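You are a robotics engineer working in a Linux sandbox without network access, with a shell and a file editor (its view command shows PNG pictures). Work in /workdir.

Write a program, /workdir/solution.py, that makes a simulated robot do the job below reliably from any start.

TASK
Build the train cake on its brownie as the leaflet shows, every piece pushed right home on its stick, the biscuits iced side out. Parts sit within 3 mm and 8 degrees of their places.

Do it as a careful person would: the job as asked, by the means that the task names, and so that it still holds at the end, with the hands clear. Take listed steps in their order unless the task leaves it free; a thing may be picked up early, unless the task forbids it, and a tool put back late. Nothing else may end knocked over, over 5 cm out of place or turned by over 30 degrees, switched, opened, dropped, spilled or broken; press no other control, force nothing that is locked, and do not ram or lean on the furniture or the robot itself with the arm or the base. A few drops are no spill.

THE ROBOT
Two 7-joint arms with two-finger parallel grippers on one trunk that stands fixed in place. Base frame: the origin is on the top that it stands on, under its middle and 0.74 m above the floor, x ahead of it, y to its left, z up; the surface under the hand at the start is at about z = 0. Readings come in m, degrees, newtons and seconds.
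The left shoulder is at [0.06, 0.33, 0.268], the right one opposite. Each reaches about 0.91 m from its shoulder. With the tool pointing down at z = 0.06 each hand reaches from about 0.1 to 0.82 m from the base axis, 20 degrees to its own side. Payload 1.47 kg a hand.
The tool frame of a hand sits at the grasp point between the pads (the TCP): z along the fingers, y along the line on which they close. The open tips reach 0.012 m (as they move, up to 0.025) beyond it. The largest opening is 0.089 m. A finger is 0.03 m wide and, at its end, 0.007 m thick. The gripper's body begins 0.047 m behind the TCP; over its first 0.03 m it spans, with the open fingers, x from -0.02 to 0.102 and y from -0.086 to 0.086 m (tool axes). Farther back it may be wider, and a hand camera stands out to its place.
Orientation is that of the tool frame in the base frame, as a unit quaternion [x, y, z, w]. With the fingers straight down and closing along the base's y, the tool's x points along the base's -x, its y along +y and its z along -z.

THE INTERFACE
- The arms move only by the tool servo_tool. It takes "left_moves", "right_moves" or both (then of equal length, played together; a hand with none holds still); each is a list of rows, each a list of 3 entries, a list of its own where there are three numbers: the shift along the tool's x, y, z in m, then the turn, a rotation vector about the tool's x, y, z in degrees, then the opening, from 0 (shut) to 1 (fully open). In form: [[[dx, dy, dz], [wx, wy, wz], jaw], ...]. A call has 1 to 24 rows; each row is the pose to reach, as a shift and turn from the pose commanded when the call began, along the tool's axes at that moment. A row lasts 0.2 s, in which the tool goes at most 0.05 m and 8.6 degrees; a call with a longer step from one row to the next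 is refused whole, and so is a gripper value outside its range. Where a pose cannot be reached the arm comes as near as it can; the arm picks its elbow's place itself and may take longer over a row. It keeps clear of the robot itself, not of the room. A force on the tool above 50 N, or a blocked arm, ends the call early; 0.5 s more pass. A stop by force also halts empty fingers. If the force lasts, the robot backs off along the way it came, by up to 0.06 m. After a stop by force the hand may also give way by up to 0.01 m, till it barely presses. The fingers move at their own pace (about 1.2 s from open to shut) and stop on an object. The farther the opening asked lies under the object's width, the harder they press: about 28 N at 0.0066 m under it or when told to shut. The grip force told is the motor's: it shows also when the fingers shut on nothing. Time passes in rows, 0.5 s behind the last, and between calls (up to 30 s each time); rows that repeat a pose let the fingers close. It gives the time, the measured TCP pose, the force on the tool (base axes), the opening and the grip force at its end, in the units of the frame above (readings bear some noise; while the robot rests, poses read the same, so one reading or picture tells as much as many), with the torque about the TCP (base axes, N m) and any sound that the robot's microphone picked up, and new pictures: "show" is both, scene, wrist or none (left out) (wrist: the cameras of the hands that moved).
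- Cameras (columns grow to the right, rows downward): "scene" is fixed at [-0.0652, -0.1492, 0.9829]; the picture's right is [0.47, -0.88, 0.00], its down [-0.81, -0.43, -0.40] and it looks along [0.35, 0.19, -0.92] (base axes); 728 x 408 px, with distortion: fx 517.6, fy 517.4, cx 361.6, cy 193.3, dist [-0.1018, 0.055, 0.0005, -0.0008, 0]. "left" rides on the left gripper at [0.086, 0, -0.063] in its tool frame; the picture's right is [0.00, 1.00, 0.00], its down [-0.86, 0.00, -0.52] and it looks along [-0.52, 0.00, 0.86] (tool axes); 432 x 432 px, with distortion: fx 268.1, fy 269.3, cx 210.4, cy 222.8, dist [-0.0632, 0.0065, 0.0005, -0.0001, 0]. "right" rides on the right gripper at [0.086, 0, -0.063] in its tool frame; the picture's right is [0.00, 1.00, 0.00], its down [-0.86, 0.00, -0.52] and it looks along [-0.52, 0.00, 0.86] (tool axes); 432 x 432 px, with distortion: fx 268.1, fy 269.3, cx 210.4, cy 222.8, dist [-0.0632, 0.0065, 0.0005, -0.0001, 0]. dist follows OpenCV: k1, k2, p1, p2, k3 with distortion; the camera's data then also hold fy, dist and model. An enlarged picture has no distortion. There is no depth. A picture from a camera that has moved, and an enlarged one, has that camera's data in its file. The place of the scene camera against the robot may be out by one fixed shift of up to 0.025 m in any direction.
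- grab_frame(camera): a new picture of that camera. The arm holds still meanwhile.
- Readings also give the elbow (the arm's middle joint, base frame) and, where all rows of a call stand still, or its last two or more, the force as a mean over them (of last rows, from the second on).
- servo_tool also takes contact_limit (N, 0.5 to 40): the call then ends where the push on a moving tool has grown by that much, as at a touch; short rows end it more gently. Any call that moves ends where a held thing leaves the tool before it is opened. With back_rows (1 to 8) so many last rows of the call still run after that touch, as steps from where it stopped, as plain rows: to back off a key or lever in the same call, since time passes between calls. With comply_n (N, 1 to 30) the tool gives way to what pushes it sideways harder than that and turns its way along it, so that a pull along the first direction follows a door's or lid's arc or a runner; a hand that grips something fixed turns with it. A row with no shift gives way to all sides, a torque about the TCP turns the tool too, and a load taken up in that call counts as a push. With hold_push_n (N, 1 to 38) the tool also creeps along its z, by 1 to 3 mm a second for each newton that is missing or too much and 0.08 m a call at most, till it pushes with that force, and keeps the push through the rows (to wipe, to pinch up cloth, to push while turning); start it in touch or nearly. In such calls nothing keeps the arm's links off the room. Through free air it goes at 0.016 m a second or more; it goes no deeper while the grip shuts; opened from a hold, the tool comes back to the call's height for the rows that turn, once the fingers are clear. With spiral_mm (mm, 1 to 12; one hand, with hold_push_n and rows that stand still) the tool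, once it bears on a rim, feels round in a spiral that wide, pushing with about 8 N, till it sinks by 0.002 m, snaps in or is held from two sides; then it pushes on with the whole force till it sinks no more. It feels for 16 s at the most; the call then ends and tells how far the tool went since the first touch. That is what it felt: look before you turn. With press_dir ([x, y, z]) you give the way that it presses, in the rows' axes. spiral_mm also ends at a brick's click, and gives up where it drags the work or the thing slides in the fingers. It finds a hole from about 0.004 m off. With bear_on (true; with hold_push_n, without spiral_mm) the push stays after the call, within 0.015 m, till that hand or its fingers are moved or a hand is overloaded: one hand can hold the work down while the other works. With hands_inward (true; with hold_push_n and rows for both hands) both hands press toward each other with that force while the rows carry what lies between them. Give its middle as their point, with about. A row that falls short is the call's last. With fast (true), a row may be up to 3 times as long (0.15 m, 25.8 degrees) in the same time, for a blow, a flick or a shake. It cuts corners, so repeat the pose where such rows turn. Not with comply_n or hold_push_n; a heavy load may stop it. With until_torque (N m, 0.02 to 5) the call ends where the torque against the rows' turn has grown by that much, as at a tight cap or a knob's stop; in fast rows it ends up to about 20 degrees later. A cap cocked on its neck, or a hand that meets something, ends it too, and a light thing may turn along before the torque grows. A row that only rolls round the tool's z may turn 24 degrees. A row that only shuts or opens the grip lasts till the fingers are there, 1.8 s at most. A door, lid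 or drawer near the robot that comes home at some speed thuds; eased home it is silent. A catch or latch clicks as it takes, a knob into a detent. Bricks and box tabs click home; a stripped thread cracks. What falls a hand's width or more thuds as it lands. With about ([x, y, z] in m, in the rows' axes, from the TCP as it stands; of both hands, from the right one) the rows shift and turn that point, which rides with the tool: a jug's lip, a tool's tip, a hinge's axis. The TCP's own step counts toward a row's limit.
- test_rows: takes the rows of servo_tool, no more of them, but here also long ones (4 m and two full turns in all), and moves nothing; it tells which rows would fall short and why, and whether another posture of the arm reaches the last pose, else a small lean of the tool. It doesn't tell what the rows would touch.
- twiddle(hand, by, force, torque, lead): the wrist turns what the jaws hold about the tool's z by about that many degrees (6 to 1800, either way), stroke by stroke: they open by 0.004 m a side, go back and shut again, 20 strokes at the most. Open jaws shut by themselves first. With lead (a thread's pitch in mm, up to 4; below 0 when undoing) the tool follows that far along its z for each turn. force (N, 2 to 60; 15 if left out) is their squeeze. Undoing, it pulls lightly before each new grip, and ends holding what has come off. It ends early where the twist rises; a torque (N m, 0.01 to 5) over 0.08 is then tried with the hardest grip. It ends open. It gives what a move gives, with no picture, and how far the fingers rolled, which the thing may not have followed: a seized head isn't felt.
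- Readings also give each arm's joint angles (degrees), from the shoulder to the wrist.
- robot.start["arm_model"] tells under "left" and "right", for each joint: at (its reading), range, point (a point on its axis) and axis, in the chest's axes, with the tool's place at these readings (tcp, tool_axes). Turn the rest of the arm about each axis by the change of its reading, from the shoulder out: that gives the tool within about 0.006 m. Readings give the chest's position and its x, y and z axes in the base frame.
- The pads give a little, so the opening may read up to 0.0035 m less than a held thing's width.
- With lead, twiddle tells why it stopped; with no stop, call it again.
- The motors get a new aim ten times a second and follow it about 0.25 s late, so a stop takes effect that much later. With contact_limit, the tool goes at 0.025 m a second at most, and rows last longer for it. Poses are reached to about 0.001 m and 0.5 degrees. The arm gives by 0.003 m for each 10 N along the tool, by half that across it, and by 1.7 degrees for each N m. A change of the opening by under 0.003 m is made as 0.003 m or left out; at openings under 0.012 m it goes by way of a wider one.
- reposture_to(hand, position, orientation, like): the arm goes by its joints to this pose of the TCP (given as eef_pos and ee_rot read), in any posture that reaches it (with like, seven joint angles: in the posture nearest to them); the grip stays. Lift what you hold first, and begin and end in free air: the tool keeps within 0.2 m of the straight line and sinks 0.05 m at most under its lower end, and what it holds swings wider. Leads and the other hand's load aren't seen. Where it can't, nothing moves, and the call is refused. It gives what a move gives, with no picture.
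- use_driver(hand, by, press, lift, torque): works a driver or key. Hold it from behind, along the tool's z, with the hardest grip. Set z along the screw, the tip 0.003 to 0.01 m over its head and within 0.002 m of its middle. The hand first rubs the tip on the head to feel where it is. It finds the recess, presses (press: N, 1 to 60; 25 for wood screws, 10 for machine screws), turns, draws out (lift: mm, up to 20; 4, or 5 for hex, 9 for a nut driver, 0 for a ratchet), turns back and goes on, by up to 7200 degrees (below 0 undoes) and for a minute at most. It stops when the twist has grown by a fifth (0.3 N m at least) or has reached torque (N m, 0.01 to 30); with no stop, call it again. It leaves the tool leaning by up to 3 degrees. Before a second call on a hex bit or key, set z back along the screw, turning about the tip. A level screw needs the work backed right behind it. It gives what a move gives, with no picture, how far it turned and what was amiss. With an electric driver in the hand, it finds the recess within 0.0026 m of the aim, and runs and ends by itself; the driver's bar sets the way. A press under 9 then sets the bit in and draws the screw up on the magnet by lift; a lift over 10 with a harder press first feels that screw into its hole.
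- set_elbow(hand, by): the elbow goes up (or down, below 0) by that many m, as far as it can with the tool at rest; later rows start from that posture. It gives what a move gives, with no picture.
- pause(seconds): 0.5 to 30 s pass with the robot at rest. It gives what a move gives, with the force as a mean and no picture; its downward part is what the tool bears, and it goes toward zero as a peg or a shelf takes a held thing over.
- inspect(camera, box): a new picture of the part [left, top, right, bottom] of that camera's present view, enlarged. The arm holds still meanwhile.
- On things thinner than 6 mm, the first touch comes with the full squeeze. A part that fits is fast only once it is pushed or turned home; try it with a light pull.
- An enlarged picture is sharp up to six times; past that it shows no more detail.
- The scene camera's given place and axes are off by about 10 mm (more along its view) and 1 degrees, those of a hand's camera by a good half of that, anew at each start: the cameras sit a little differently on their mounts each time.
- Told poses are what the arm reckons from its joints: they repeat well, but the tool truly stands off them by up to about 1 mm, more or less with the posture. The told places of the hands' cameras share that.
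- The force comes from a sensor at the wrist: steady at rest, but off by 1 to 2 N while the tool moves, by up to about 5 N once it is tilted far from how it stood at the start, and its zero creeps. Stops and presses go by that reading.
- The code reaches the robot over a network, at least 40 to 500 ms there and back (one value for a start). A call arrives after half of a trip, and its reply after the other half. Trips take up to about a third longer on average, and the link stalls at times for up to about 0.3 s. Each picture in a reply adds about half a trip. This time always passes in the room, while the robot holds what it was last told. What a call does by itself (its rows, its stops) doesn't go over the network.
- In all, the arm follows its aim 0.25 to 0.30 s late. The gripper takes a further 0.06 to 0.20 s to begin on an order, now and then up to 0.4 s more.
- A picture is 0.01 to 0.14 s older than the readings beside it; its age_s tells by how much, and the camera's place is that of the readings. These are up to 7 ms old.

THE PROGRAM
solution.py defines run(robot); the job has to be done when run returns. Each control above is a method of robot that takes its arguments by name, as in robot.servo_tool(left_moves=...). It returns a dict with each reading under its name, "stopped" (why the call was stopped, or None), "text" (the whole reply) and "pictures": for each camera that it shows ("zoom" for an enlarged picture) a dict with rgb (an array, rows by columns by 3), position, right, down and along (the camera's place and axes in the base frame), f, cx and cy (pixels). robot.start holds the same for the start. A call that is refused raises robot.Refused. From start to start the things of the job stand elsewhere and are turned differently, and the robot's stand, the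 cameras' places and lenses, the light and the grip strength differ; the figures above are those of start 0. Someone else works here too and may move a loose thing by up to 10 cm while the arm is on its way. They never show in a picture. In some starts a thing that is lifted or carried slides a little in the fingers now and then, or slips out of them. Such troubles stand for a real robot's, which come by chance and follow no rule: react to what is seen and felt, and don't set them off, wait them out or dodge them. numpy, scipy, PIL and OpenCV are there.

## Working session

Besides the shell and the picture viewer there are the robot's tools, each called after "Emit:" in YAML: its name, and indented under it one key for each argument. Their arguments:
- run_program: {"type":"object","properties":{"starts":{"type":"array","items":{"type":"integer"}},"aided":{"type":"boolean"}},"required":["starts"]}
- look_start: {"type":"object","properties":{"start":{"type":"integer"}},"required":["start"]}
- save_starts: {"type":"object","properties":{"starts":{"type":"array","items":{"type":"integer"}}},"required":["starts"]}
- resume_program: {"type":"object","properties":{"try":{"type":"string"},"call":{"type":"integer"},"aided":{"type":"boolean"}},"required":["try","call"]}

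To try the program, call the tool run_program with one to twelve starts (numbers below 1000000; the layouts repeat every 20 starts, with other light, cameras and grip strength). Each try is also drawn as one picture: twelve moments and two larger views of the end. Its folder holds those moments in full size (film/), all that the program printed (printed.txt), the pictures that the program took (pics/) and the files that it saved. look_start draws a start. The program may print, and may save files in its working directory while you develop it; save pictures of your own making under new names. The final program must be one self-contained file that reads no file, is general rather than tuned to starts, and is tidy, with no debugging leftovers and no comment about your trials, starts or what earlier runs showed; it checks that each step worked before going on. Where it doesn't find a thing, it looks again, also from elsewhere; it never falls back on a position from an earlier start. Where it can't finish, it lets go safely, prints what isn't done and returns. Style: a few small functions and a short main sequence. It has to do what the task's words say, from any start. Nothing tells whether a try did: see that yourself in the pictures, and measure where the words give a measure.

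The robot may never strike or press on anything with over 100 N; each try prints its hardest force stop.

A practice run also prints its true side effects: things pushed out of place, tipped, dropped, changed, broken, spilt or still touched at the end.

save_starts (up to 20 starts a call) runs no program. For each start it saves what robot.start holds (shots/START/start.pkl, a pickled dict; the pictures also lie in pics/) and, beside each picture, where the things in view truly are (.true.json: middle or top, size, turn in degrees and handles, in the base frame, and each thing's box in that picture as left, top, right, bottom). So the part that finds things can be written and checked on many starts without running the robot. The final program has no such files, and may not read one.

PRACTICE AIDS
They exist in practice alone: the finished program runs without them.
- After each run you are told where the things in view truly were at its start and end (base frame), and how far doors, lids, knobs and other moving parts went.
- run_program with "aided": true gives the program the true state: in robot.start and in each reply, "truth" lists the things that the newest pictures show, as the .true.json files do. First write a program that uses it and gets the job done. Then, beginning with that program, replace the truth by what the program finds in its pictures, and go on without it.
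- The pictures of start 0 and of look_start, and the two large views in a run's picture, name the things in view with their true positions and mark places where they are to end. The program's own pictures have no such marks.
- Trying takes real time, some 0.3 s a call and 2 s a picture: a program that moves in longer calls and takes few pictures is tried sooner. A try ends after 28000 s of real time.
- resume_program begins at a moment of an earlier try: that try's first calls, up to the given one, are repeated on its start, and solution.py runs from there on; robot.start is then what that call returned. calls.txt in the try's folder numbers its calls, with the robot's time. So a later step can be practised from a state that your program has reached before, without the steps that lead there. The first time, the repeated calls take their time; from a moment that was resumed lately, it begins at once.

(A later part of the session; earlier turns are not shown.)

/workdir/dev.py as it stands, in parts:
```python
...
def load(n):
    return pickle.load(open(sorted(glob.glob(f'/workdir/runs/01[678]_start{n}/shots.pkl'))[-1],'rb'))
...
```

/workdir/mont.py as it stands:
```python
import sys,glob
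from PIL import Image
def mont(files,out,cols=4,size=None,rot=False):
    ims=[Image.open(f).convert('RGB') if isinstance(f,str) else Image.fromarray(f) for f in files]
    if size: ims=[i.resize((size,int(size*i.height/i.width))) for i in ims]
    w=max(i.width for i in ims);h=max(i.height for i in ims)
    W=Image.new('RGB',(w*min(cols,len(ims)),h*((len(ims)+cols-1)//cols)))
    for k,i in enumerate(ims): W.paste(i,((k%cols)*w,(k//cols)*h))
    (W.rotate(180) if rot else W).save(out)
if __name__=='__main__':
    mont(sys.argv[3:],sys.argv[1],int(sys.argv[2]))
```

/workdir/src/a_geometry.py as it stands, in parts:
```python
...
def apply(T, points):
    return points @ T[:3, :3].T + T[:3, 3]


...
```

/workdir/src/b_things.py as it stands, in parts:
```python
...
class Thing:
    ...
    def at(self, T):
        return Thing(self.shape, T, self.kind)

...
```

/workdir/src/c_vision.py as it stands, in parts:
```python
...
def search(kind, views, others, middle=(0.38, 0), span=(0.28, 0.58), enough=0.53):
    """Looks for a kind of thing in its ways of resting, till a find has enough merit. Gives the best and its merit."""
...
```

```bash
cd /workdir && cat src/g_job.py debug.py
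```

```text
# ---------------------------------------------------------------- taking and leaving a piece

def grip(arm, piece, width):
    """Closes the fingers on a piece: firmly on a hard one, little by little on a soft one."""
    for under in piece.kind.squeezes:
        arm.set_jaw(width - under * MM)
        arm.rest()
        note('  grip', under, arm.get('opening') * 1e3, arm.get('grasp_force'))
        if arm.get('grasp_force') > 2.4:
            arm.load, arm.held, arm.width = piece, inv(arm.T) @ piece.T, width
            arm.held[1, 3] -= apply(arm.held, piece.kind.heart)[1]
            return
    arm.set_jaw(width + 11 * MM)
    raise Trouble(f'the fingers found no {piece.kind.name}')


def release(arm):
    """Opens the fingers and draws them back from the piece."""
    arm.load = None
    arm.set_jaw(arm.width + 6 * MM)
    arm.move(arm.aim @ shift(0, 0, -45), step=0.01)


def come_down(scene, arm, T, thing):
    """Brings the hand to a pose near a thing, unless the thing is seen from above to have been moved."""
    *way, _ = scene.way(arm, T)
    if apart(arm.aim, T)[0] > 0.06:
        scene.make_room(arm)
        arm.move(*way)
        scene.confirm(thing, arm.look(thing))
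        arm.move(T, step=0.02)
    else:
        scene.travel(arm, T)


def close_in(arm, T):
    """Slides the open fingers round a piece. If their tips meet the ground just before, they stay a little higher."""
    try:
        arm.move(T @ shift(0, 0, -30), T, step=0.005, contact_limit=5)
    except Trouble:
        note('  touched', (arm.T - T)[:3, 3] * 1e3, arm.get('contact_force'))
        if apart(arm.T, T)[0] > 3 * MM:
            raise
        arm.move(lifted(arm.T, MM))


def take(scene, arm, piece, grasp):
    """Brings the hand over a piece, makes sure that it is still there, and grips it."""
    arm.set_jaw(grasp.width + 11 * MM)
    come_down(scene, arm, piece.T @ grasp.T @ shift(0, 0, -45), piece)
    view = arm.look(piece)
    piece.T, arm.aim = scene.confirm(piece, view), arm.T
    dump(view, [piece], scene.others(piece))
    try:
        close_in(arm, piece.T @ grasp.T)
        grip(arm, piece, grasp.width)
    except Trouble:
        arm.refused.append(piece.T @ grasp.T)
        arm.move(arm.aim @ shift(0, 0, -45), step=0.01)
        raise


def sight_load(scene, arm):
    """Sees how the piece sits in the fingers, where it may have slid."""
    piece, closing = arm.load, arm.held[1, :3]
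    squash = pose(0, np.eye(3) - piece.kind.soft * max(0, 1 - arm.get('opening') / arm.width) * np.outer(closing, closing))
    views, axes, finds = [arm.look(piece)], arm.T[:3, :3], []
    slides = [(0, 0, 0, 1.5), (0, 0, 0, 4), (0, 0, 0, 8), (0, 4, 0, 3), (0, 9, 0, 5), (7, 0, 0, 5), (-7, 0, 0, 5),
              (0, -6, 0, 5), (0, 0, 12, 4), (0, 0, -12, 4), (0, 0, 28, 6), (0, 0, -28, 6)]
    for x, z, angle, reach in slides:
        pads = arm.T @ shift(0, 0, 18)
        guess = piece.at(pads @ shift(x, 0, z) @ turn(EY, angle) @ inv(pads) @ arm.T @ arm.held @ squash)
        finds.append(fit(guess, views, scene.others(), (3, 0.5, 3, 2, 8, 2), np.geomspace(reach, 0.5, 6), axes))
        if finds[-1][1] > 0.8:
            break
    found, quality = max(finds, key=lambda find: find[1])
    note('  in hand', quality, len(finds), Thing(piece.shape, inv(arm.T) @ found.T @ inv(squash)), piece.at(arm.held), arm.get('grasp_force'))
    dump(views[0], [found])
    if quality < 0.25 or not arm.gripping:
        raise Trouble(f'the {piece.kind.name} is not to be seen in the fingers')
    piece.T = found.T @ inv(squash)
    arm.held = inv(arm.T) @ piece.T


def pick_up(scene, piece, plan):
    piece.T = plan.places[0]
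    take(scene, plan.arm, piece, plan.grasp)
    plan.arm.move(lifted(plan.arm.aim, 0.035), step=0.005)
    sight_load(scene, plan.arm)


def feel_along(arm, home, axis, start, end, limit):
    """Slides the load along the axis from start to end, in mm before the tool pose home, till it meets limit (N).

    It gives way to what pushes it sideways. Returns how far out it stopped.
    """
    arm.rest()
    idle, give, out = arm.get('contact_force'), np.zeros(3), start
    while out > end:
        out = max(end, out - (1.5 if out < 3.5 else min(out - 3, 3 if start - out < 11 else 20)))
        arm.move(pose(axis * out * MM + give) @ home)
        force = arm.get('contact_force') - idle
        push = force @ axis
        sideways = force - push * axis
        give += sideways * 0.25 * MM * (np.linalg.norm(sideways) > 1)
        note('    out', out, 'push', push, 'side', sideways, 'g', arm.get('grasp_force'), (arm.T - arm.aim)[:3, 3] * 1e3)
        if push > limit:
            break
    note('  felt to', out)
    return out


def lay_down(scene, arm):
    """Lays the load down where there is room, if possible in the way from which it is best taken."""
    piece = arm.load
    if plan := choose_laying(scene, piece):
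        home = plan.places[0] @ inv(arm.held)
    else:
        spot = roomy_spots(scene, piece)[0]
        home = hand_pose(0, np.degrees(rotvec(arm.bearing(spot)[:3, :3])[2]))
        home = pose(spot + [0, 0, 0.006 - apply(home, arm.bulk()[0])[:, 2].min()]) @ home
    scene.travel(arm, lifted(home, 0.04))
    arm.move(lifted(home, 0.006), step=0.005, contact_limit=5)
    feel_along(arm, lifted(home, -0.006), EZ, 12, -6, 1.2)
    release(arm)


def free_hands(scene):
    """After trouble: lays down what a hand still holds, and notes where a lost piece will have fallen."""
    for arm in scene.arms:
        if arm.load and arm.gripping:
            with contextlib.suppress(Trouble):
                lay_down(scene, arm)
        if arm.load and not arm.gripping:
            arm.load.T = pose(arm.load.centre * [1, 1, 0]) @ arm.load.kind.rests[0]
            release(arm)


# ---------------------------------------------------------------- the job

HOME = 1.5  # how far (mm) a piece may seem to stand off its seat


class Step:
    """A piece's seat on the brownie or the boiler (mm). It slides on against its own z, over a travel (mm).

    Let go of so many mm short of the seat, it still stays on.
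    """

    def __init__(self, name, kind, on, position, attitude, travel, short):
        self.name, self.kind, self.on, self.seat = name, kind, on, shift(position) @ attitude
        self.travel, self.shorts = travel, (0, short)

    def base(self, scene):
        return next(thing for thing in scene.train if thing.kind is self.on)


STEPS = [Step('front right wheel', SMALL, CHASSIS, (47, -42.7, 36.4), turn(EX, 90), 16.3, 8),
         Step('rear right wheel', LARGE, CHASSIS, (-57, -42.7, 42.4), turn(EX, 90), 16.3, 8),
         Step('front left wheel', SMALL, CHASSIS, (47, 42.7, 36.4), turn(EX, -90), 16.3, 8),
         Step('rear left wheel', LARGE, CHASSIS, (-57, 42.7, 42.4), turn(EX, -90), 16.3, 8),
         Step('right buffer', RING, CHASSIS, (91.1, -21, 38.1), turn(EY, 90), 19.4, 9.5),
         Step('left buffer', RING, CHASSIS, (91.1, 21, 38.1), turn(EY, 90), 19.4, 9.5),
         Step('boiler', BOILER, CHASSIS, (25, 0, 80.2), LEVEL, 22.4, 10),
         Step('boiler door', BISCUIT, BOILER, (56.8, 0, 2), turn(EY, 90), 16, 8),
         Step('cab', CAB, CHASSIS, (-60, 0, 56), LEVEL, 81.4, 10),
         Step('roof', ROOF, CHASSIS, (-60, 0, 124.3), LEVEL, 13.5, 6),
         Step('dome', GUMDROP, BOILER, (-27, 0, 26.3), LEVEL, 20, 12),
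         Step('funnel', FUNNEL, BOILER, (27, 0, 26.3), LEVEL, 20, 12)]


def sight_base(scene, base, views):
    """Corrects the place of the brownie or the boiler from views of it; tells whether it is still there."""
    doubt = (2, 2, 0.7, 0.2, 0.2, 1.5) if base.kind is CHASSIS else (1.5, 1.5, 1, 3, 1, 1.5)
    found, quality = fit(base, views, scene.others(base), doubt, (5, 3, 2, 1.2, 0.7), base.T[:3, :3])
    note('  base', quality, found, base)
    dump(views[0], [found], scene.others(base))
    if quality > 0.35:
        scene.put(base, found.T)
    return quality > 0.35


def line_up(scene, arm, step):
    """Brings the load before the tip of its stick. Gives the piece's seat, and how far short (mm) the hand must stop."""
    base = step.base(scene)
    for _ in range(5):
        for short in step.shorts:
            stop = seating(scene, arm.load, step, short)
            if plan := choose(scene, stop):
                break
        else:
            break
        place = inv(base.T) @ plan.places[0]
        planned = stop.path(base.T @ place @ inv(arm.held))[0]
        try:
            come_down(scene, arm, lifted(planned, 0.03), scene.train[0])
            sight_load(scene, arm)
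            if not sight_base(scene, base, [arm.look(base)]):
                raise Moved(f'the {base.kind.name} has been moved')
        except Moved:
            scene.locate(scene.train[0])
            continue
        before = stop.path(base.T @ place @ inv(arm.held))[0]
        distance, degrees = apart(before, planned)
        if distance < 6 * MM and degrees < 6:
            arm.aim = arm.T
            arm.move(lifted(before, 0.03), before, step=0.005, contact_limit=5)
            return pose(-stop.axis * short * MM) @ base.T @ place, short
    raise Trouble(f'the {step.name} cannot be lined up')


def slide_on(scene, arm, step, home, axis, short):
    """Slides the load along its stick; tells whether it went on. A piece that can swivel is watched for a miss."""
    start, entered, held = step.travel + 5, step.travel - 6, arm.held
    try:
        if arm.load.kind.swivels:
            out = feel_along(arm, home, axis, start, entered, 2.3)
            sight_load(scene, arm)
            distance, degrees = apart(arm.held, held)
            if out > entered or distance > 4 * MM or degrees > 14:
                return False
            start = entered
        return feel_along(arm, home, axis, start, short or -3, 2.3) < step.travel - 7
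    except Trouble:
        if arm.gripping:
            arm.move(pose(axis * (step.travel + 5) * MM) @ home, step=0.004)
            raise
        return True


def push_on(scene, arm, step):
    """Puts the load on its stick, and lets go of it once it is as far on as the hand can bring it."""
    base, piece, start = step.base(scene), arm.load, step.travel + 5
    for _ in range(3):
        seat, short = line_up(scene, arm, step)
        seat = inv(base.T) @ seat
        sight_load(scene, arm)
        sight_base(scene, base, [arm.look(base)])
        home, axis, arm.aim = base.T @ seat @ inv(arm.held), (base.T @ step.seat)[:3, 2], arm.T
        arm.move(pose(axis * start * MM) @ home)
        if slide_on(scene, arm, step, home, axis, short):
            scene.loose.remove(piece)
            scene.train.append(piece)
            return release(arm)
        arm.move(pose(axis * start * MM) @ home, step=0.004)
    raise Trouble(f'the {step.name} does not go on')


def push_home(scene, piece, step, gap):
    """Grips a piece that stands off its seat by gap (mm) anew, and pushes it home."""
    plan = choose(scene, seating(scene, piece, step))
    if plan is None:
        raise Trouble(f'the {step.name} cannot be reached')
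    axis = (step.base(scene).T @ step.seat)[:3, 2]
    piece.T = pose(axis * gap * MM) @ plan.places[0]
    take(scene, plan.arm, piece, plan.grasp)
    try:
        feel_along(plan.arm, pose(-axis * gap * MM) @ plan.arm.aim, axis, gap, -3, 3.2)
    finally:
        release(plan.arm)


def standing_off(scene, piece, step, views):
    """How far (mm) the views show a piece to stand off its seat; infinite if they don't show it on its stick."""
    seat, others, finds = step.base(scene).T @ step.seat, scene.others(piece), []
    place = min(piece.kind.alike(seat), key=lambda T: apart(T, piece.T)[1])
    for gap, reach in ((0, 1.5), (0, 4), (4, 4), (8, 4), (12, 4)):
        guess = piece.at(pose(seat[:3, 2] * gap * MM) @ place)
        finds.append(fit(guess, views, others, (0.7, 0.7, 4, 3, 3, 2), np.geomspace(reach, 0.6, 5), seat[:3, :3]))
        if finds[-1][1] > 0.75:
            break
    found, quality = max(finds, key=lambda find: find[1])
    note('  seated', step.name, quality, len(finds), inv(place) @ found.T)
    dump(views[0], [found], others)
    if quality < 0.35:
        return np.inf
    piece.T = found.T
    return (inv(seat) @ found.T)[2, 3] / MM


def check_seat(scene, piece, step):
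    """How far (mm) a piece stands off its seat: seen from where a hand is, and from better places if in doubt."""
    base, arm = step.base(scene), min(scene.arms, key=lambda arm: apart(arm.T, piece.T)[0])
    sight_base(scene, base, [arm.look(base)])
    gap = standing_off(scene, piece, step, [arm.look(piece)])
    if gap > HOME:
        wide, close = zip(*[(arm.look(base), arm.look(piece)) for arm in scene.circle(piece.centre, 0.25, 2, piece)])
        if not sight_base(scene, base, wide):
            scene.locate(scene.train[0])
            raise Trouble('the brownie has been moved')
        gap = standing_off(scene, piece, step, close)
    return gap


def move_aside(scene, piece, start):
    """Lays a piece down at a roomy spot, if a hand can take it; tells whether it could."""
    if plan := choose_laying(scene, piece, start):
        pick_up(scene, piece, plan)
        lay_down(scene, plan.arm)
    return plan is not None


def bring(scene, piece, step):
    """Puts a piece on its stick. Where no grasp serves for that, it lays the piece, or what is in the way, elsewhere."""
    scene.locate_with_neighbours(piece)
    start, end = taking(scene, piece), seating(scene, piece, step)
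    if plan := choose(scene, start, end) or choose(scene, start, seating(scene, piece, step, step.shorts[1])):
        pick_up(scene, piece, plan)
        return push_on(scene, plan.arm, step)
    seat_free = choose(scene, end)
    if not (seat_free and move_aside(scene, piece, start)):
        crowded = piece.centre if seat_free else end.places[0, :3, 3]
        neighbour = min(set(scene.loose) - {piece}, key=lambda thing: thing.distance(crowded[None])[0], default=piece)
        scene.locate(neighbour)
        move_aside(scene, neighbour, taking(scene, neighbour))


def mount(scene, piece, step):
    """Works on a step till its piece is seen to be home."""
    for _ in range(8):
        try:
            if piece in scene.loose:
                bring(scene, piece, step)
            if piece in scene.train:
                gap = check_seat(scene, piece, step)
                if gap <= HOME:
                    return
                if gap < np.inf:
                    push_home(scene, piece, step, gap)
                else:
                    scene.train.remove(piece)
                    scene.loose.append(piece)
        except Trouble as trouble:
            note('TROUBLE', trouble)
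            free_hands(scene)
    raise Trouble(f'the {step.name} could not be put on')


def allot(scene):
    """The piece for each step: of two alike, the nearer one."""
    pieces = {}
    for step in STEPS:
        spare = [piece for piece in scene.loose if piece.kind is step.kind and piece not in pieces.values()]
        pieces[step] = min(spare, key=lambda piece: apart(piece.T, scene.train[0].T @ step.seat)[0])
    return pieces


def unseated(scene, pieces):
    """Looks at the train from both sides; gives the steps whose pieces do not seem to be home."""
    brownie = scene.train[0]
    views = [scene.glance(arm, brownie.centre, azimuth, 25, 0.3) for arm in scene.arms for azimuth in (40, 110)]
    sight_base(scene, brownie, views)
    return [step for step, piece in pieces.items() if standing_off(scene, piece, step, views) > 2]


def run(robot):
    scene, todo = Scene(robot), list(STEPS)
    try:
        scene.survey([step.kind for step in STEPS])
        pieces = allot(scene)
        for final in (False, True):
            while todo:
                note('=====', todo[0].name, scene.arms[0].read['time'], scene.arms[1].read['time'])
                mount(scene, pieces[todo[0]], todo[0])
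                todo.pop(0)
            todo = [] if final else unseated(scene, pieces)
    except Trouble as trouble:
        print(f'Stopped: {trouble}. Not done: {", ".join(step.name for step in todo)}.')
    with contextlib.suppress(Trouble):
        free_hands(scene)
        scene.make_room()




# ---------------------------------------------------------------- development only
import time as _time, pickle as _pickle
_D = {}
_N = [0]; _T0 = _time.time(); _LOG = open('log.txt', 'w')


def _fmt(x, previous):
    if isinstance(x, Thing):
        if isinstance(previous, Thing):
            return 'd' + _fmt(pose((previous.T - x.T)[:3, 3], previous.T[:3, :3] @ inv(x.T[:3, :3])), None)
        return '@' + _fmt(x.centre * 1e3, None)
    if isinstance(x, np.ndarray) and x.shape == (4, 4):
        if x[2, 2] < -0.2:
            return '<%s az %.0f lean %.0f to %.0f>' % (_fmt(x[:3, 3] * 1e3, None), np.degrees(np.arctan2(x[1, 0], x[0, 0])), np.degrees(np.arccos(min(1, -x[2, 2]))), np.degrees(np.arctan2(-x[1, 2], -x[0, 2])))
        return '<%s %s>' % (_fmt(x[:3, 3] * 1e3, None), _fmt(np.degrees(rotvec(x[:3, :3])), None))
    if isinstance(x, (np.ndarray, list)) and np.ndim(x): return '[' + ' '.join('%.1f' % v for v in x) + ']'
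    if isinstance(x, (float, np.floating, np.ndarray)): return '%.2f' % x
    return str(x)


def note(*items, level=1):
    print('%4.0f' % (_time.time() - _T0), *[_fmt(x, p) for x, p in zip(items, (None,) + items)], file=_LOG, flush=True)


def dump(view, things, others=()):
    im = np.clip((view.tone / 16) ** 2 - 6, 0, 255).astype(np.uint8).copy()
    for t in things:
        for u, v in view.project(visible_edges(t, view, others)[0]):
            cv2.circle(im, (int(u * 16), int(v * 16)), 12, (0, 255, 255), -1, cv2.LINE_AA, 4)
    _N[0] += 1
    tag = lambda t: (t.kind.name if t.kind else None, t.T)
    _D[_N[0]] = dict(told=view.told, T=view.T, f=view.f, hand=(view.hand[0].T, view.hand[0].shape.boxes[0][0][1] * 2), load=[tag(t) for t in view.hand[1:]], things=[tag(t) for t in things], others=[tag(t) for t in others], eye=inv(view.told) @ view.T, balance=view.balance)
    _pickle.dump(_D, open('dumps.pkl', 'wb'))
    cv2.imwrite('d%03d.jpg' % _N[0], im[..., ::-1]); print('     (d%03d)' % _N[0], file=_LOG)
cv2.setNumThreads(1)
try:
    import threadpoolctl; threadpoolctl.threadpool_limits(1)
except Exception as _e:
    import os as _os; print('threads', _os.environ.get('OMP_NUM_THREADS'), _os.environ.get('OPENBLAS_NUM_THREADS'), file=_LOG)

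_init = View.__init__
def _init2(self, picture, eye, balance, hand):
    _init(self, picture, eye, balance, hand); self.balance = balance
View.__init__ = _init2

_run = run
def run(robot):
    try:
        _run(robot)
    except Exception:
        import traceback; print(traceback.format_exc(), file=_LOG, flush=True); print('CRASH, see log')
```

```bash
cd /workdir && cat t17.py rp.py && ls runs | tail -5 && ls runs | wc -l
```

```text
from rp import *
r=Run('025_start45');TT=true_things(5)
fs=[f for f in r.files if 'zoom' not in f and 'scene' not in f][2:20]
V=[r.view(f,'left' if 'left' in f else 'right') for f in fs]
C=[t for t in TT if t.kind in (CHASSIS,LEAFLET)]
L=[t for t in TT if t.kind is LARGE and t.T[1,3]>0][0]
near=facing(V,L.centre,8);print([v.name for v in near])
for T in (L.T,L.T@UPENDED): print(refine(L.at(T),near,C)[1])
print(seeds(LARGE,LARGE.rests[0],V,C,(0.38,0),(0.28,0.58))*1e3)
ims=[overlay(v,[L],1,C) for v in near]
ims+=[ims[0]*0]*(8-len(ims))
cv2.imwrite('v/m.jpg',np.vstack([np.hstack(ims[i:i+4]) for i in (0,4)])[...,::-1])
"""views from a run's pics folder"""
from dev import *
import os,re
def pic(f):
    d=json.load(open(f[:-4]+'.json'));d['rgb']=cv2.imread(f)[...,::-1].copy();return d
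class Run:
    def __init__(s,run):
        s.dir=f'/workdir/runs/{run}';s.n=int(run.split('start')[1]);s.files=sorted(glob.glob(s.dir+'/pics/*.png'),key=lambda f:int(os.path.basename(f).split('_')[0]))
        st=pickle.load(open(f'/workdir/shots/{s.n%20}/start.pkl','rb'))
        class R: start=st
        s.mount={k:Arm(R,k).mount for k in('left','right')}
        f=s.dir+'/eyes.pkl'
        if os.path.exists(f): s.eye,s.bal=pickle.load(open(f,'rb'));return
        s.eye,s.bal={},{};C=[t for t in true_things(s.n) if t.kind is CHASSIS][0]
        for side in s.mount:
            fs=[x for x in s.files if x.endswith(side+'.png')][1:6];s.bal[side]=white_balance(pic(fs[0]));s.eye[side]=np.eye(4)
            V=[s.view(x,side) for x in fs]
            c,q=fit(C,V,[],(20,20,2,.5,.5,10),(10,8,8,6,5,4,3,2,1.5,1,.7),calibrate=True);s.eye[side]=inv(V[0].told)@V[0].T;print(side,q,s.eye[side][:3,3]*1e3)
        pickle.dump((s.eye,s.bal),open(f,'wb'))
    def view(s,f,side,w=.0888):
        p=pic(f);T=camera_pose(p)@inv(s.mount[side]);v=View(p,s.eye[side],s.bal[side],[Thing(hand_shape(w),T)]);v.tool=T;v.name=os.path.basename(f);return v
    def zooms(s,point,far=.3):
        """zoom pictures centred on a point"""
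        out=[]
        for f in s.files:
            if 'zoom' in f:
                p=json.load(open(f[:-4]+'.json'));x=apply(inv(camera_pose(p)),point)
                if 0<x[2]<far and np.hypot(p['cx']+p['f']*x[0]/x[2]-216,p['cy']+p['f']*x[1]/x[2]-216)<70 and p['f']/x[2]>4500: out.append(f)
        return out
025_start18
025_start19
025_start45
025_start46
025_start49
55
```

```bash
cd /workdir && for d in runs/025_start*; do echo "== $d"; grep -E "^ *[0-9]+ (found|board|leaflet)" $d/log.txt | awk '{printf "%s ", $0; print ""}' | sed -E 's/^ *[0-9]+ //; s/@.*//' | tr '\n' ';' | sed 's/found //g'; echo; done
```

```text
== runs/025_start11
leaflet 0.54 ;large wheel 0.58 ;board 0.43 ;large wheel 0.58 ;board 0.52 ;boiler 0.77 ;cab 0.61 ;roof 0.67 ;funnel 0.66 ;chocolate biscuit 0.63 ;small wheel 0.58 ;small wheel 0.57 ;gumdrop 0.62 ;ring sweet 0.56 ;ring sweet 0.55 ;
== runs/025_start12
leaflet 0.56 ;large wheel 0.64 ;board 0.48 ;large wheel 0.62 ;board 0.48 ;boiler 0.71 ;cab 0.66 ;roof 0.70 ;funnel 0.67 ;chocolate biscuit 0.64 ;small wheel 0.63 ;small wheel 0.62 ;gumdrop 0.58 ;ring sweet 0.59 ;ring sweet 0.55 ;
== runs/025_start13
leaflet 0.52 ;large wheel 0.60 ;board 0.46 ;large wheel 0.49 ;board 0.45 ;boiler 0.65 ;cab 0.56 ;roof 0.70 ;funnel 0.63 ;chocolate biscuit 0.60 ;small wheel 0.55 ;small wheel 0.52 ;gumdrop 0.64 ;ring sweet 0.60 ;ring sweet 0.46 ;
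== runs/025_start14
leaflet 0.52 ;large wheel 0.60 ;board 0.43 ;large wheel 0.59 ;board 0.47 ;boiler 0.63 ;cab 0.62 ;roof 0.64 ;funnel 0.64 ;chocolate biscuit 0.65 ;small wheel 0.57 ;small wheel 0.55 ;gumdrop 0.65 ;ring sweet 0.57 ;ring sweet 0.53 ;
== runs/025_start15
leaflet 0.57 ;large wheel 0.60 ;board 0.43 ;large wheel 0.57 ;board 0.49 ;boiler 0.73 ;cab 0.68 ;roof 0.72 ;funnel 0.70 ;chocolate biscuit 0.70 ;small wheel 0.60 ;small wheel 0.59 ;gumdrop 0.72 ;ring sweet 0.60 ;ring sweet 0.59 ;
== runs/025_start16
leaflet 0.60 ;large wheel 0.63 ;board 0.47 ;large wheel 0.62 ;board 0.48 ;boiler 0.78 ;cab 0.66 ;roof 0.77 ;funnel 0.72 ;chocolate biscuit 0.69 ;small wheel 0.58 ;small wheel 0.58 ;gumdrop 0.54 ;ring sweet 0.60 ;ring sweet 0.58 ;
== runs/025_start17
leaflet 0.50 ;large wheel 0.66 ;board 0.44 ;large wheel 0.62 ;board 0.45 ;boiler 0.71 ;cab 0.62 ;roof 0.68 ;funnel 0.63 ;chocolate biscuit 0.61 ;small wheel 0.65 ;small wheel 0.57 ;gumdrop 0.65 ;ring sweet 0.56 ;ring sweet 0.55 ;
== runs/025_start18
leaflet 0.56 ;large wheel 0.63 ;board 0.54 ;large wheel 0.52 ;board 0.45 ;boiler 0.79 ;cab 0.66 ;roof 0.77 ;funnel 0.73 ;chocolate biscuit 0.65 ;small wheel 0.62 ;small wheel 0.60 ;gumdrop 0.60 ;ring sweet 0.60 ;ring sweet 0.54 ;
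== runs/025_start19
leaflet 0.57 ;large wheel 0.61 ;board 0.42 ;large wheel 0.59 ;board 0.42 ;boiler 0.73 ;cab 0.63 ;roof 0.70 ;funnel 0.65 ;chocolate biscuit 0.61 ;small wheel 0.58 ;small wheel 0.56 ;gumdrop 0.70 ;ring sweet 0.58 ;ring sweet 0.56 ;
== runs/025_start45
leaflet 0.51 ;large wheel 0.58 ;board 0.46 ;large wheel 0.50 ;board 0.22 ;boiler 0.67 ;cab 0.59 ;roof 0.69 ;funnel 0.67 ;chocolate biscuit 0.58 ;small wheel 0.57 ;small wheel 0.38 ;gumdrop 0.72 ;ring sweet 0.58 ;ring sweet 0.57 ;
== runs/025_start46
leaflet 0.54 ;large wheel 0.60 ;board 0.44 ;large wheel 0.57 ;board 0.45 ;boiler 0.75 ;cab 0.69 ;roof 0.66 ;funnel 0.64 ;chocolate biscuit 0.68 ;small wheel 0.59 ;small wheel 0.58 ;gumdrop 0.55 ;ring sweet 0.58 ;ring sweet 0.54 ;
== runs/025_start49
leaflet 0.53 ;large wheel 0.62 ;board 0.47 ;large wheel 0.58 ;board 0.43 ;boiler 0.72 ;cab 0.62 ;roof 0.65 ;funnel 0.65 ;chocolate biscuit 0.64 ;small wheel 0.57 ;small wheel 0.49 ;gumdrop 0.54 ;ring sweet 0.53 ;ring sweet 0.50 ;
```

```bash
cd /workdir && sed -n 18,60p runs/025_start13/log.txt | cut -c1-260; grep -n "short" runs/025_start13/calls.txt | cut -c1-400 | head; tail -32 runs/025_start13/calls.txt | cut -c1-260
```

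```text
 320 found small wheel 0.52 @[205.6 -139.9 36.7]
 339 found gumdrop 0.64 @[329.0 -288.7 27.7]
 347 found ring sweet 0.60 @[192.6 349.4 37.2]
 358 found ring sweet 0.46 @[216.1 -305.7 32.7]
 358 ===== front right wheel 55.20 97.00
 394       flips 0.72 0.47 0.75
 394   recheck small wheel 0.72 @[184.2 184.2 38.6] d<[-0.7 -0.3 0.1] [-0.0 -0.1 -0.4]>
 394   confirm brownie 0.84 @[262.2 25.3 70.6] d<[-1.3 0.8 2.5] [-0.1 0.0 0.0]>
 394   confirm large wheel 0.76 @[188.3 268.9 44.0] d<[0.5 -0.7 -1.3] [-0.0 -0.3 -0.1]>
 394   confirm boiler 0.77 @[294.0 254.7 33.9] d<[1.1 0.4 0.0] [0.9 0.2 -0.6]>
 394   confirm small wheel 0.76 @[184.0 183.9 38.5] d<[-0.2 -0.3 -0.1] [0.0 0.4 -0.4]>
 394   confirm ring sweet 0.39 @[192.2 349.1 36.9] d<[-0.4 -0.3 -0.3] [0.0 0.1 0.3]>
 397 plan left 2.41 grasp 0.81 strain [1.0 0.1] crowd [0.1 0.5] checks 124 <[175.0 184.7 50.9] az -3 lean 0 to 177> <[218.0 77.9 48.1] az -92 lean 0 to 88>
 403   confirm small wheel 0.92 @[184.6 184.0 38.9] d<[0.4 -0.2 0.2] [0.0 0.1 0.1]>
 405   confirm small wheel 0.96 @[184.8 184.0 38.9] d<[0.6 -0.2 0.2] [0.0 0.0 0.1]>
     (d001)
 406   touched [-0.5 0.1 39.8] [-0.1 0.3 0.2]
 408 TROUBLE the arm fell short
 419       flips 0.72 0.47 0.75
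 419   recheck small wheel 0.72 @[184.4 184.2 38.6] d<[-0.4 0.2 -0.3] [-0.0 -0.0 -0.5]>
 419   confirm brownie 0.82 @[262.3 24.9 70.3] d<[-1.2 0.6 2.2] [0.1 0.1 -0.0]>
 419   confirm large wheel 0.75 @[188.5 268.8 44.0] d<[0.7 -0.8 -1.3] [-0.0 -0.2 0.1]>
 419   confirm boiler 0.74 @[294.0 254.6 34.1] d<[1.1 0.3 0.2] [0.5 0.2 -0.7]>
 419   confirm small wheel 0.75 @[184.2 183.9 38.3] d<[-0.2 -0.3 -0.3] [0.0 0.3 0.1]>
 419   confirm ring sweet 0.47 @[192.6 349.1 37.0] d<[-0.0 -0.3 -0.2] [0.0 0.0 0.0]>
 429   refused right <[175.2 184.8 50.8] az 177 lean 0 to 177>
 430 plan left 2.71 grasp 1.51 strain [0.4 0.1] crowd [0.3 0.5] checks 169 <[175.0 180.6 54.3] az -3 lean 15 to -94> <[218.0 77.9 52.1] az -92 lean 0 to 88>
 435   confirm small wheel 0.92 @[184.4 183.9 39.1] d<[-0.0 -0.3 0.5] [0.0 0.2 0.6]>
 437   confirm small wheel 0.96 @[184.7 183.6 39.0] d<[0.3 -0.6 0.4] [0.0 0.2 0.5]>
     (d002)
 443   grip 4.50 44.10 18.40
 447   in hand 0.94 1 @[8.8 -0.8 16.3] d<[0.1 -0.8 -0.1] [-0.0 0.1 -0.1]> 18.90
     (d003)
 447 plan left 0.70 grasp 0 strain [0.1] crowd [0.6] checks 4 <[217.3 77.5 52.2] az -92 lean 0 to -42>
 453   confirm brownie 0.87 @[262.1 24.5 70.2] d<[-1.3 0.5 2.1] [0.3 0.0 -0.2]>
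 457   in hand 0.89 1 @[7.5 -0.6 16.4] d<[-1.4 0.2 0.2] [0.0 0.1 0.1]> 17.80
     (d004)
 457   base 0.98 @[261.9 23.9 70.0] d<[-1.5 -0.4 1.9] [0.0 -0.0 -0.3]>
60 156.3 s servo_tool
61 156.5 s test_rows
62 159.3 s servo_tool
63 159.4 s grab_frame
64 159.5 s inspect
65 159.7 s test_rows
66 165.1 s servo_tool
67 166.6 s servo_tool
68 166.7 s grab_frame
69 166.8 s inspect
70 173.7 s servo_tool
71 176.0 s servo_tool
72 176.1 s test_rows
73 176.2 s test_rows
74 176.5 s test_rows
75 176.6 s test_rows
76 177.4 s servo_tool
77 182.1 s servo_tool
78 182.2 s inspect
79 184.7 s servo_tool
80 184.8 s inspect
81 187.7 s servo_tool
82 189.5 s servo_tool
83 190.6 s pause
84 193.2 s servo_tool
85 193.3 s inspect
86 193.6 s test_rows
87 198.2 s servo_tool
88 198.3 s inspect
89 200.8 s servo_tool
90 200.9 s inspect
91 201.1 s inspect
```

```bash
cd /workdir && cat dev.py t8.py | head -120
```

```text
import pickle,json,glob,time,sys
from mont import mont
exec(''.join(open(f).read() for f in sorted(glob.glob('/workdir/src/*.py'))))
note=lambda *a,**k:None
np.set_printoptions(precision=2,suppress=True,linewidth=200)
def truth(n):
    out={}
    for f in glob.glob(f'/workdir/shots/{n%20}/pics/*.true.json'):
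        for t in json.load(open(f))['things']: out[(t['name'],tuple(t['centre']))]=t
    return list(out.values())
def true_things(n):
    out=[]
    for t in truth(n):
        c,Y,nm=np.array(t['centre']),turn(EZ,t['yaw']-90),t['name']
        P=pose(c)@Y
        if 'chassis' in nm: out.append(Thing(CHASSIS.shape,P@shift(0,0,-69),CHASSIS))
        for key,k in(('large',LARGE),('small',SMALL),('ring',RING),('chocolate biscuit',BISCUIT)):
            if nm.startswith(key): out.append(Thing(k.shape,P@turn(EY,90),k))
        if 'boiler' in nm: out.append(Thing(BOILER.shape,P@shift(-8,0,-.5),BOILER))
        if 'cab' in nm: out.append(Thing(CAB.shape,P@shift(0,0,-34),CAB))
        if 'roof' in nm: out.append(Thing(ROOF.shape,P@shift(0,0,-11),ROOF))
        if 'gum' in nm: out.append(Thing(GUMDROP.shape,P@turn(EY,-t['tilt']),GUMDROP))
        if 'funnel' in nm: out.append(Thing(FUNNEL.shape,P@turn(EY,t['tilt'])@shift(0,0,-10),FUNNEL))
        if 'board' in nm: out.append(Thing(board_shape(1 if 'first' in nm else -1),P@turn(EZ,180)@shift(0,0,-16)))
        if 'leaflet' in nm: out.append(Thing(leaflet_shape(),P@turn(EZ,180)@shift(-96.5,0,-133)@turn(EY,-60),LEAFLET))
    return out
def overlay(view,things,scale=2,others=None):
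    im=cv2.resize(np.clip((view.tone/16)**2-6,0,255).astype(np.uint8),None,fx=scale,fy=scale,interpolation=cv2.INTER_CUBIC)
    for t in things:
        P=visible_edges(t,view,[o for o in (things if others is None else others) if o is not t])[0]
        for u,v in (view.project(P)+.5)*scale-.5: cv2.circle(im,(int(u*16),int(v*16)),int(7*scale),(0,255,255),-1,cv2.LINE_AA,4)
    return im
def show(name,T): print(name,T[:3,3]*1e3,Rotation.from_matrix(T[:3,:3]).as_euler('xyz',degrees=True))
def load(n):
    return pickle.load(open(sorted(glob.glob(f'/workdir/runs/01[678]_start{n}/shots.pkl'))[-1],'rb'))
def calibrated(n):
    import os
    f=f'/workdir/v/cal{n}.pkl';S=load(n);C=[t for t in true_things(n) if t.kind is CHASSIS][0]
    eyes=pickle.load(open(f,'rb')) if os.path.exists(f) else {}
    out={}
    for side in('left','right'):
        ss=[s for s in S if s['hand']==side];bal=white_balance(ss[0]['pic'])
        mk=lambda s,e:View(s['pic'],e,bal,[Thing(hand_shape(s['w']),s['T'])])
        if side not in eyes:
            V=[mk(s,np.eye(4)) for s in ss[:5]]
            c,q=fit(C,V,[],(20,20,2,.5,.5,10),(10,8,8,6,5,4,3,2,1.5,1,.7),calibrate=True)
            eyes[side]=inv(V[0].told)@V[0].T;print(n,side,'q %.2f'%q,'dC',(c.T-C.T)[:3,3]*1e3,'eye',eyes[side][:3,3]*1e3,np.degrees(rotvec(eyes[side][:3,:3])),bal)
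        out[side]=[mk(s,eyes[side]) for s in ss]
    pickle.dump(eyes,open(f,'wb'));return out
import dev
from dev import *
for n in map(int,sys.argv[1:]):
    S=load(n);TT=true_things(n);C=[t for t in TT if t.kind is CHASSIS][0];L=[t for t in TT if t.kind is LEAFLET][0]
    for s in S:
        if s['tag']=='first':
            t0=time.time();v=View(s['pic'],np.eye(4),white_balance(s['pic']),[Thing(hand_shape(s['w']),s['T'])]);c,m=search_brownie([v],[])
            print(n,'chassis %.2f'%m,np.round(np.array(apart(c.T,C.T))*[1e3,1]),'%.1fs'%(time.time()-t0),end=' | ')
    V=calibrated(n);V=V['left']+V['right'];t0=time.time()
    l,m=search(LEAFLET,V,[C]);l=l and fit(Thing(leaflet_shape(),l.T),V,[C],(10,10,2,1,1,5),(12,8,5,3,2,1))[0];print('leaflet %.2f'%m,l and np.round(np.array(apart(l.T,L.T))*[1e3,1]),'%.1fs'%(time.time()-t0))
    for w in TT:
        if w.kind is LARGE:
            w=refine(w,facing(V,w.centre,8),[C])[0];b,q=find_board(w,V,[C,w]);bt=min((t for t in TT if t.kind is None),key=lambda t:apart(t.T,b.T)[0])
            print('     board %.2f'%q,np.round(np.array(apart(b.T,bt.T))*[1e3,1],1),len(b.shape.boxes)==len(bt.shape.boxes),end='')
    print()
```

```bash
cd /workdir && sed -n 38,62p runs/025_start13/calls.txt | tr '\n' ';'; ls runs/025_start13; ls runs/025_start13/pics | sed -n 40,70p | tr '\n' ' '; grep -h "touched\|fell short" runs/02[345]*/log.txt
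```

```text
38 93.1 s servo_tool;39 93.2 s grab_frame;40 97.0 s servo_tool;41 97.1 s grab_frame;42 131.0 s servo_tool;43 131.1 s test_rows;44 135.2 s servo_tool;45 135.2 s grab_frame;46 135.4 s inspect;47 135.5 s test_rows;48 140.9 s servo_tool;49 142.4 s servo_tool;50 142.5 s grab_frame;51 142.8 s inspect;52 144.3 s test_rows;53 144.4 s test_rows;54 145.9 s servo_tool;55 150.7 s servo_tool;56 150.8 s inspect;57 152.9 s servo_tool;58 153.0 s inspect;59 154.3 s servo_tool;60 156.3 s servo_tool;61 156.5 s test_rows;62 159.3 s servo_tool;calls.txt
d001.jpg
d002.jpg
d003.jpg
d004.jpg
dumps.pkl
film
film.png
log.txt
pics
printed.txt
solution.py
051_right.png 053_right.json 053_right.png 058_left.json 058_left.png 059_zoom.json 059_zoom.png 064_left.json 064_left.png 065_zoom.json 065_zoom.png 071_zoom.json 071_zoom.png 073_zoom.json 073_zoom.png 079_left.json 079_left.png 080_zoom.json 080_zoom.png 084_left.json 084_left.png 085_zoom.json 085_zoom.png 095_zoom.json 095_zoom.png 098_zoom.json 098_zoom.png 103_zoom.json 103_zoom.png 107_zoom.json 107_zoom.png  406   touched [-0.5 0.1 39.8] [-0.1 0.3 0.2]
 408 TROUBLE the arm fell short
```

```bash
cd /workdir && export OMP_NUM_THREADS=1 OPENBLAS_NUM_THREADS=1 && python -c "
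from dev import *
for n in (13,0,7):
  st=pickle.load(open(f'shots/{n}/start.pkl','rb'))
  m=st['arm_model']['left']
  if n==13:
    for k in m: print(k,np.array(m[k]))
    print({k:v for k,v in st.items() if 'chest' in k})
  P=np.array(m['point']);A=np.array(m['axis']);at=np.array(m['at']);R=np.array(m['range'])
  for q in (R[3,1],R[3,1]-3,R[3,1]-6):
    W=P[3]+Rotation.from_rotvec(A[3]*np.radians(q-at[3])).apply(P[5]-P[3]);print(n,q,np.linalg.norm(W-P[1]),np.linalg.norm(np.array(m['tcp'])-P[5]))
"
for f in 071 073; do cat runs/025_start13/pics/${f}_zoom.json; echo; done
```

```text
at [  27.83    6.99   11.22   88.17   -1.41   85.03 -140.98]
range [[-175.  175.]
 [-116.  118.]
 [-175.  175.]
 [  -3.  181.]
 [-175.  175.]
 [ -95.  178.]
 [-175.  175.]]
point [[0.06 0.33 0.  ]
 [0.06 0.33 0.  ]
 [0.09 0.31 0.29]
 [0.13 0.28 0.28]
 [0.4  0.06 0.33]
 [0.4  0.06 0.33]
 [0.46 0.01 0.23]]
axis [[ 0.    0.   -1.  ]
 [ 0.47  0.88  0.  ]
 [-0.11  0.06 -0.99]
 [ 0.63  0.78 -0.02]
 [-0.77  0.63  0.09]
 [ 0.63  0.78  0.  ]
 [ 0.   -0.    1.  ]]
slides [False False False False False False False]
tcp [0.46 0.01 0.08]
tool_axes [[-1.  0.  0.]
 [ 0.  1.  0.]
 [-0.  0. -1.]]
{'chest position': [-0.0001, -0.0001, 0.2679], 'chest axes': [[1.0, -0.0002, 0.0], [0.0002, 1.0, 0.0], [0.0, 0.0, 1.0]]}
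13 181.0 0.13399965287201207 0.25825293802781796
13 178.0 0.14934800662625383 0.25825293802781796
13 175.0 0.16484391014688174 0.25825293802781796
0 181.0 0.13404754173033936 0.25821901556624366
0 178.0 0.14939233826238232 0.25821901556624366
0 175.0 0.16488494783669877 0.25821901556624366
7 181.0 0.13395124856470642 0.2582427733742031
7 178.0 0.14930119461239086 0.2582427733742031
7 175.0 0.16479846112463076 0.2582427733742031
{"position": [0.2621, 0.1813, 0.2541], "right": [-0.0487, -0.9988, 0.0007], "down": [-0.8566, 0.0422, 0.5141], "along": [-0.5136, 0.0246, -0.8577], "f": 1036.9, "cx": 233.2, "cy": 453.4, "age_s": 0.103}
{"position": [0.2615, 0.1811, 0.1607], "right": [-0.0494, -0.9988, 0.0005], "down": [-0.8567, 0.0426, 0.5141], "along": [-0.5134, 0.025, -0.8578], "f": 663.9, "cx": 237.2, "cy": 225.7, "age_s": 0.105}
```

```bash
cd /workdir && python - <<'E'
import glob,re,collections
D=collections.defaultdict(list);F=collections.defaultdict(list)
for f in sorted(glob.glob('runs/02[34]_*/log.txt')):
    L=[l for l in open(f)]
    idx=[i for i,l in enumerate(L) if ' seated ' in l]
    fin=set()
    # final block: last 12 consecutive seated
    for k in range(len(idx)-11):
        if idx[k+11]-idx[k]==22: fin|=set(idx[k:k+12])
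    for i in idx:
        m=re.search(r'seated (.*?) (\d\.\d\d) ',L[i]);(F if i in fin else D)[m[1]].append(float(m[2]))
for k in D: print(k,'close',sorted(D[k])[:16],'\n      final',sorted(F[k]))
E
```

```text
front right wheel close [0.93, 0.96, 0.96, 0.97, 0.97, 0.98, 0.98, 0.99, 1.0, 1.0, 1.0] 
      final [0.49, 0.52, 0.55, 0.55, 0.55, 0.58, 0.61]
rear right wheel close [0.88, 0.9, 0.92, 0.93, 0.93, 0.94, 0.95, 0.95, 0.95, 0.96, 0.97] 
      final [0.5, 0.51, 0.52, 0.53, 0.54, 0.55, 0.58]
front left wheel close [0.94, 0.94, 0.94, 0.96, 0.96, 0.97, 0.98, 0.98, 0.98, 0.99, 1.0] 
      final [0.5, 0.5, 0.53, 0.55, 0.56, 0.56, 0.59]
rear left wheel close [0.84, 0.86, 0.87, 0.88, 0.89, 0.9, 0.91, 0.93, 0.94, 0.95, 0.96, 0.97, 0.99] 
      final [0.52, 0.52, 0.53, 0.54, 0.55, 0.57, 0.57]
right buffer close [0.59, 0.6, 0.67, 0.67, 0.67, 0.69, 0.69, 0.71, 0.76, 0.79, 0.87, 0.9, 0.91, 0.94, 0.94, 0.94] 
      final [0.51, 0.52, 0.52, 0.56, 0.57, 0.6, 0.74]
left buffer close [0.57, 0.67, 0.71, 0.76, 0.79, 0.82, 0.88, 0.91, 0.92, 0.92, 0.94, 0.95, 0.95, 0.95, 0.95, 0.96] 
      final [0.54, 0.6, 0.61, 0.61, 0.69, 0.7, 0.7]
boiler close [0.88, 0.88, 0.88, 0.89, 0.9, 0.91, 0.91, 0.92, 0.93, 0.96] 
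      final [0.55, 0.6, 0.65, 0.72, 0.75, 0.77, 0.78]
boiler door close [0.68, 0.7, 0.72, 0.74, 0.77, 0.79, 0.79, 0.81, 0.81, 0.82, 0.85, 0.88] 
      final [0.36, 0.45, 0.46, 0.47, 0.47, 0.48, 0.54]
cab close [0.79, 0.86, 0.86, 0.88, 0.89, 0.9, 0.91, 0.92, 0.92, 0.92] 
      final [0.49, 0.49, 0.51, 0.52, 0.52, 0.53, 0.54]
roof close [0.88, 0.89, 0.9, 0.9, 0.94, 0.95, 0.95, 0.96, 0.97, 0.99] 
      final [0.45, 0.46, 0.5, 0.57, 0.57, 0.62, 0.63]
dome close [0.19, 0.22, 0.32, 0.34, 0.34, 0.35, 0.35, 0.36, 0.36, 0.4, 0.41, 0.41, 0.44, 0.44, 0.45, 0.47] 
      final [0.49, 0.53, 0.55, 0.68, 0.69, 0.69, 0.72]
funnel close [0.82, 0.91, 0.97, 0.97, 0.97, 0.97, 0.98] 
      final [0.47, 0.49, 0.55, 0.6, 0.62, 0.64, 0.66]
```

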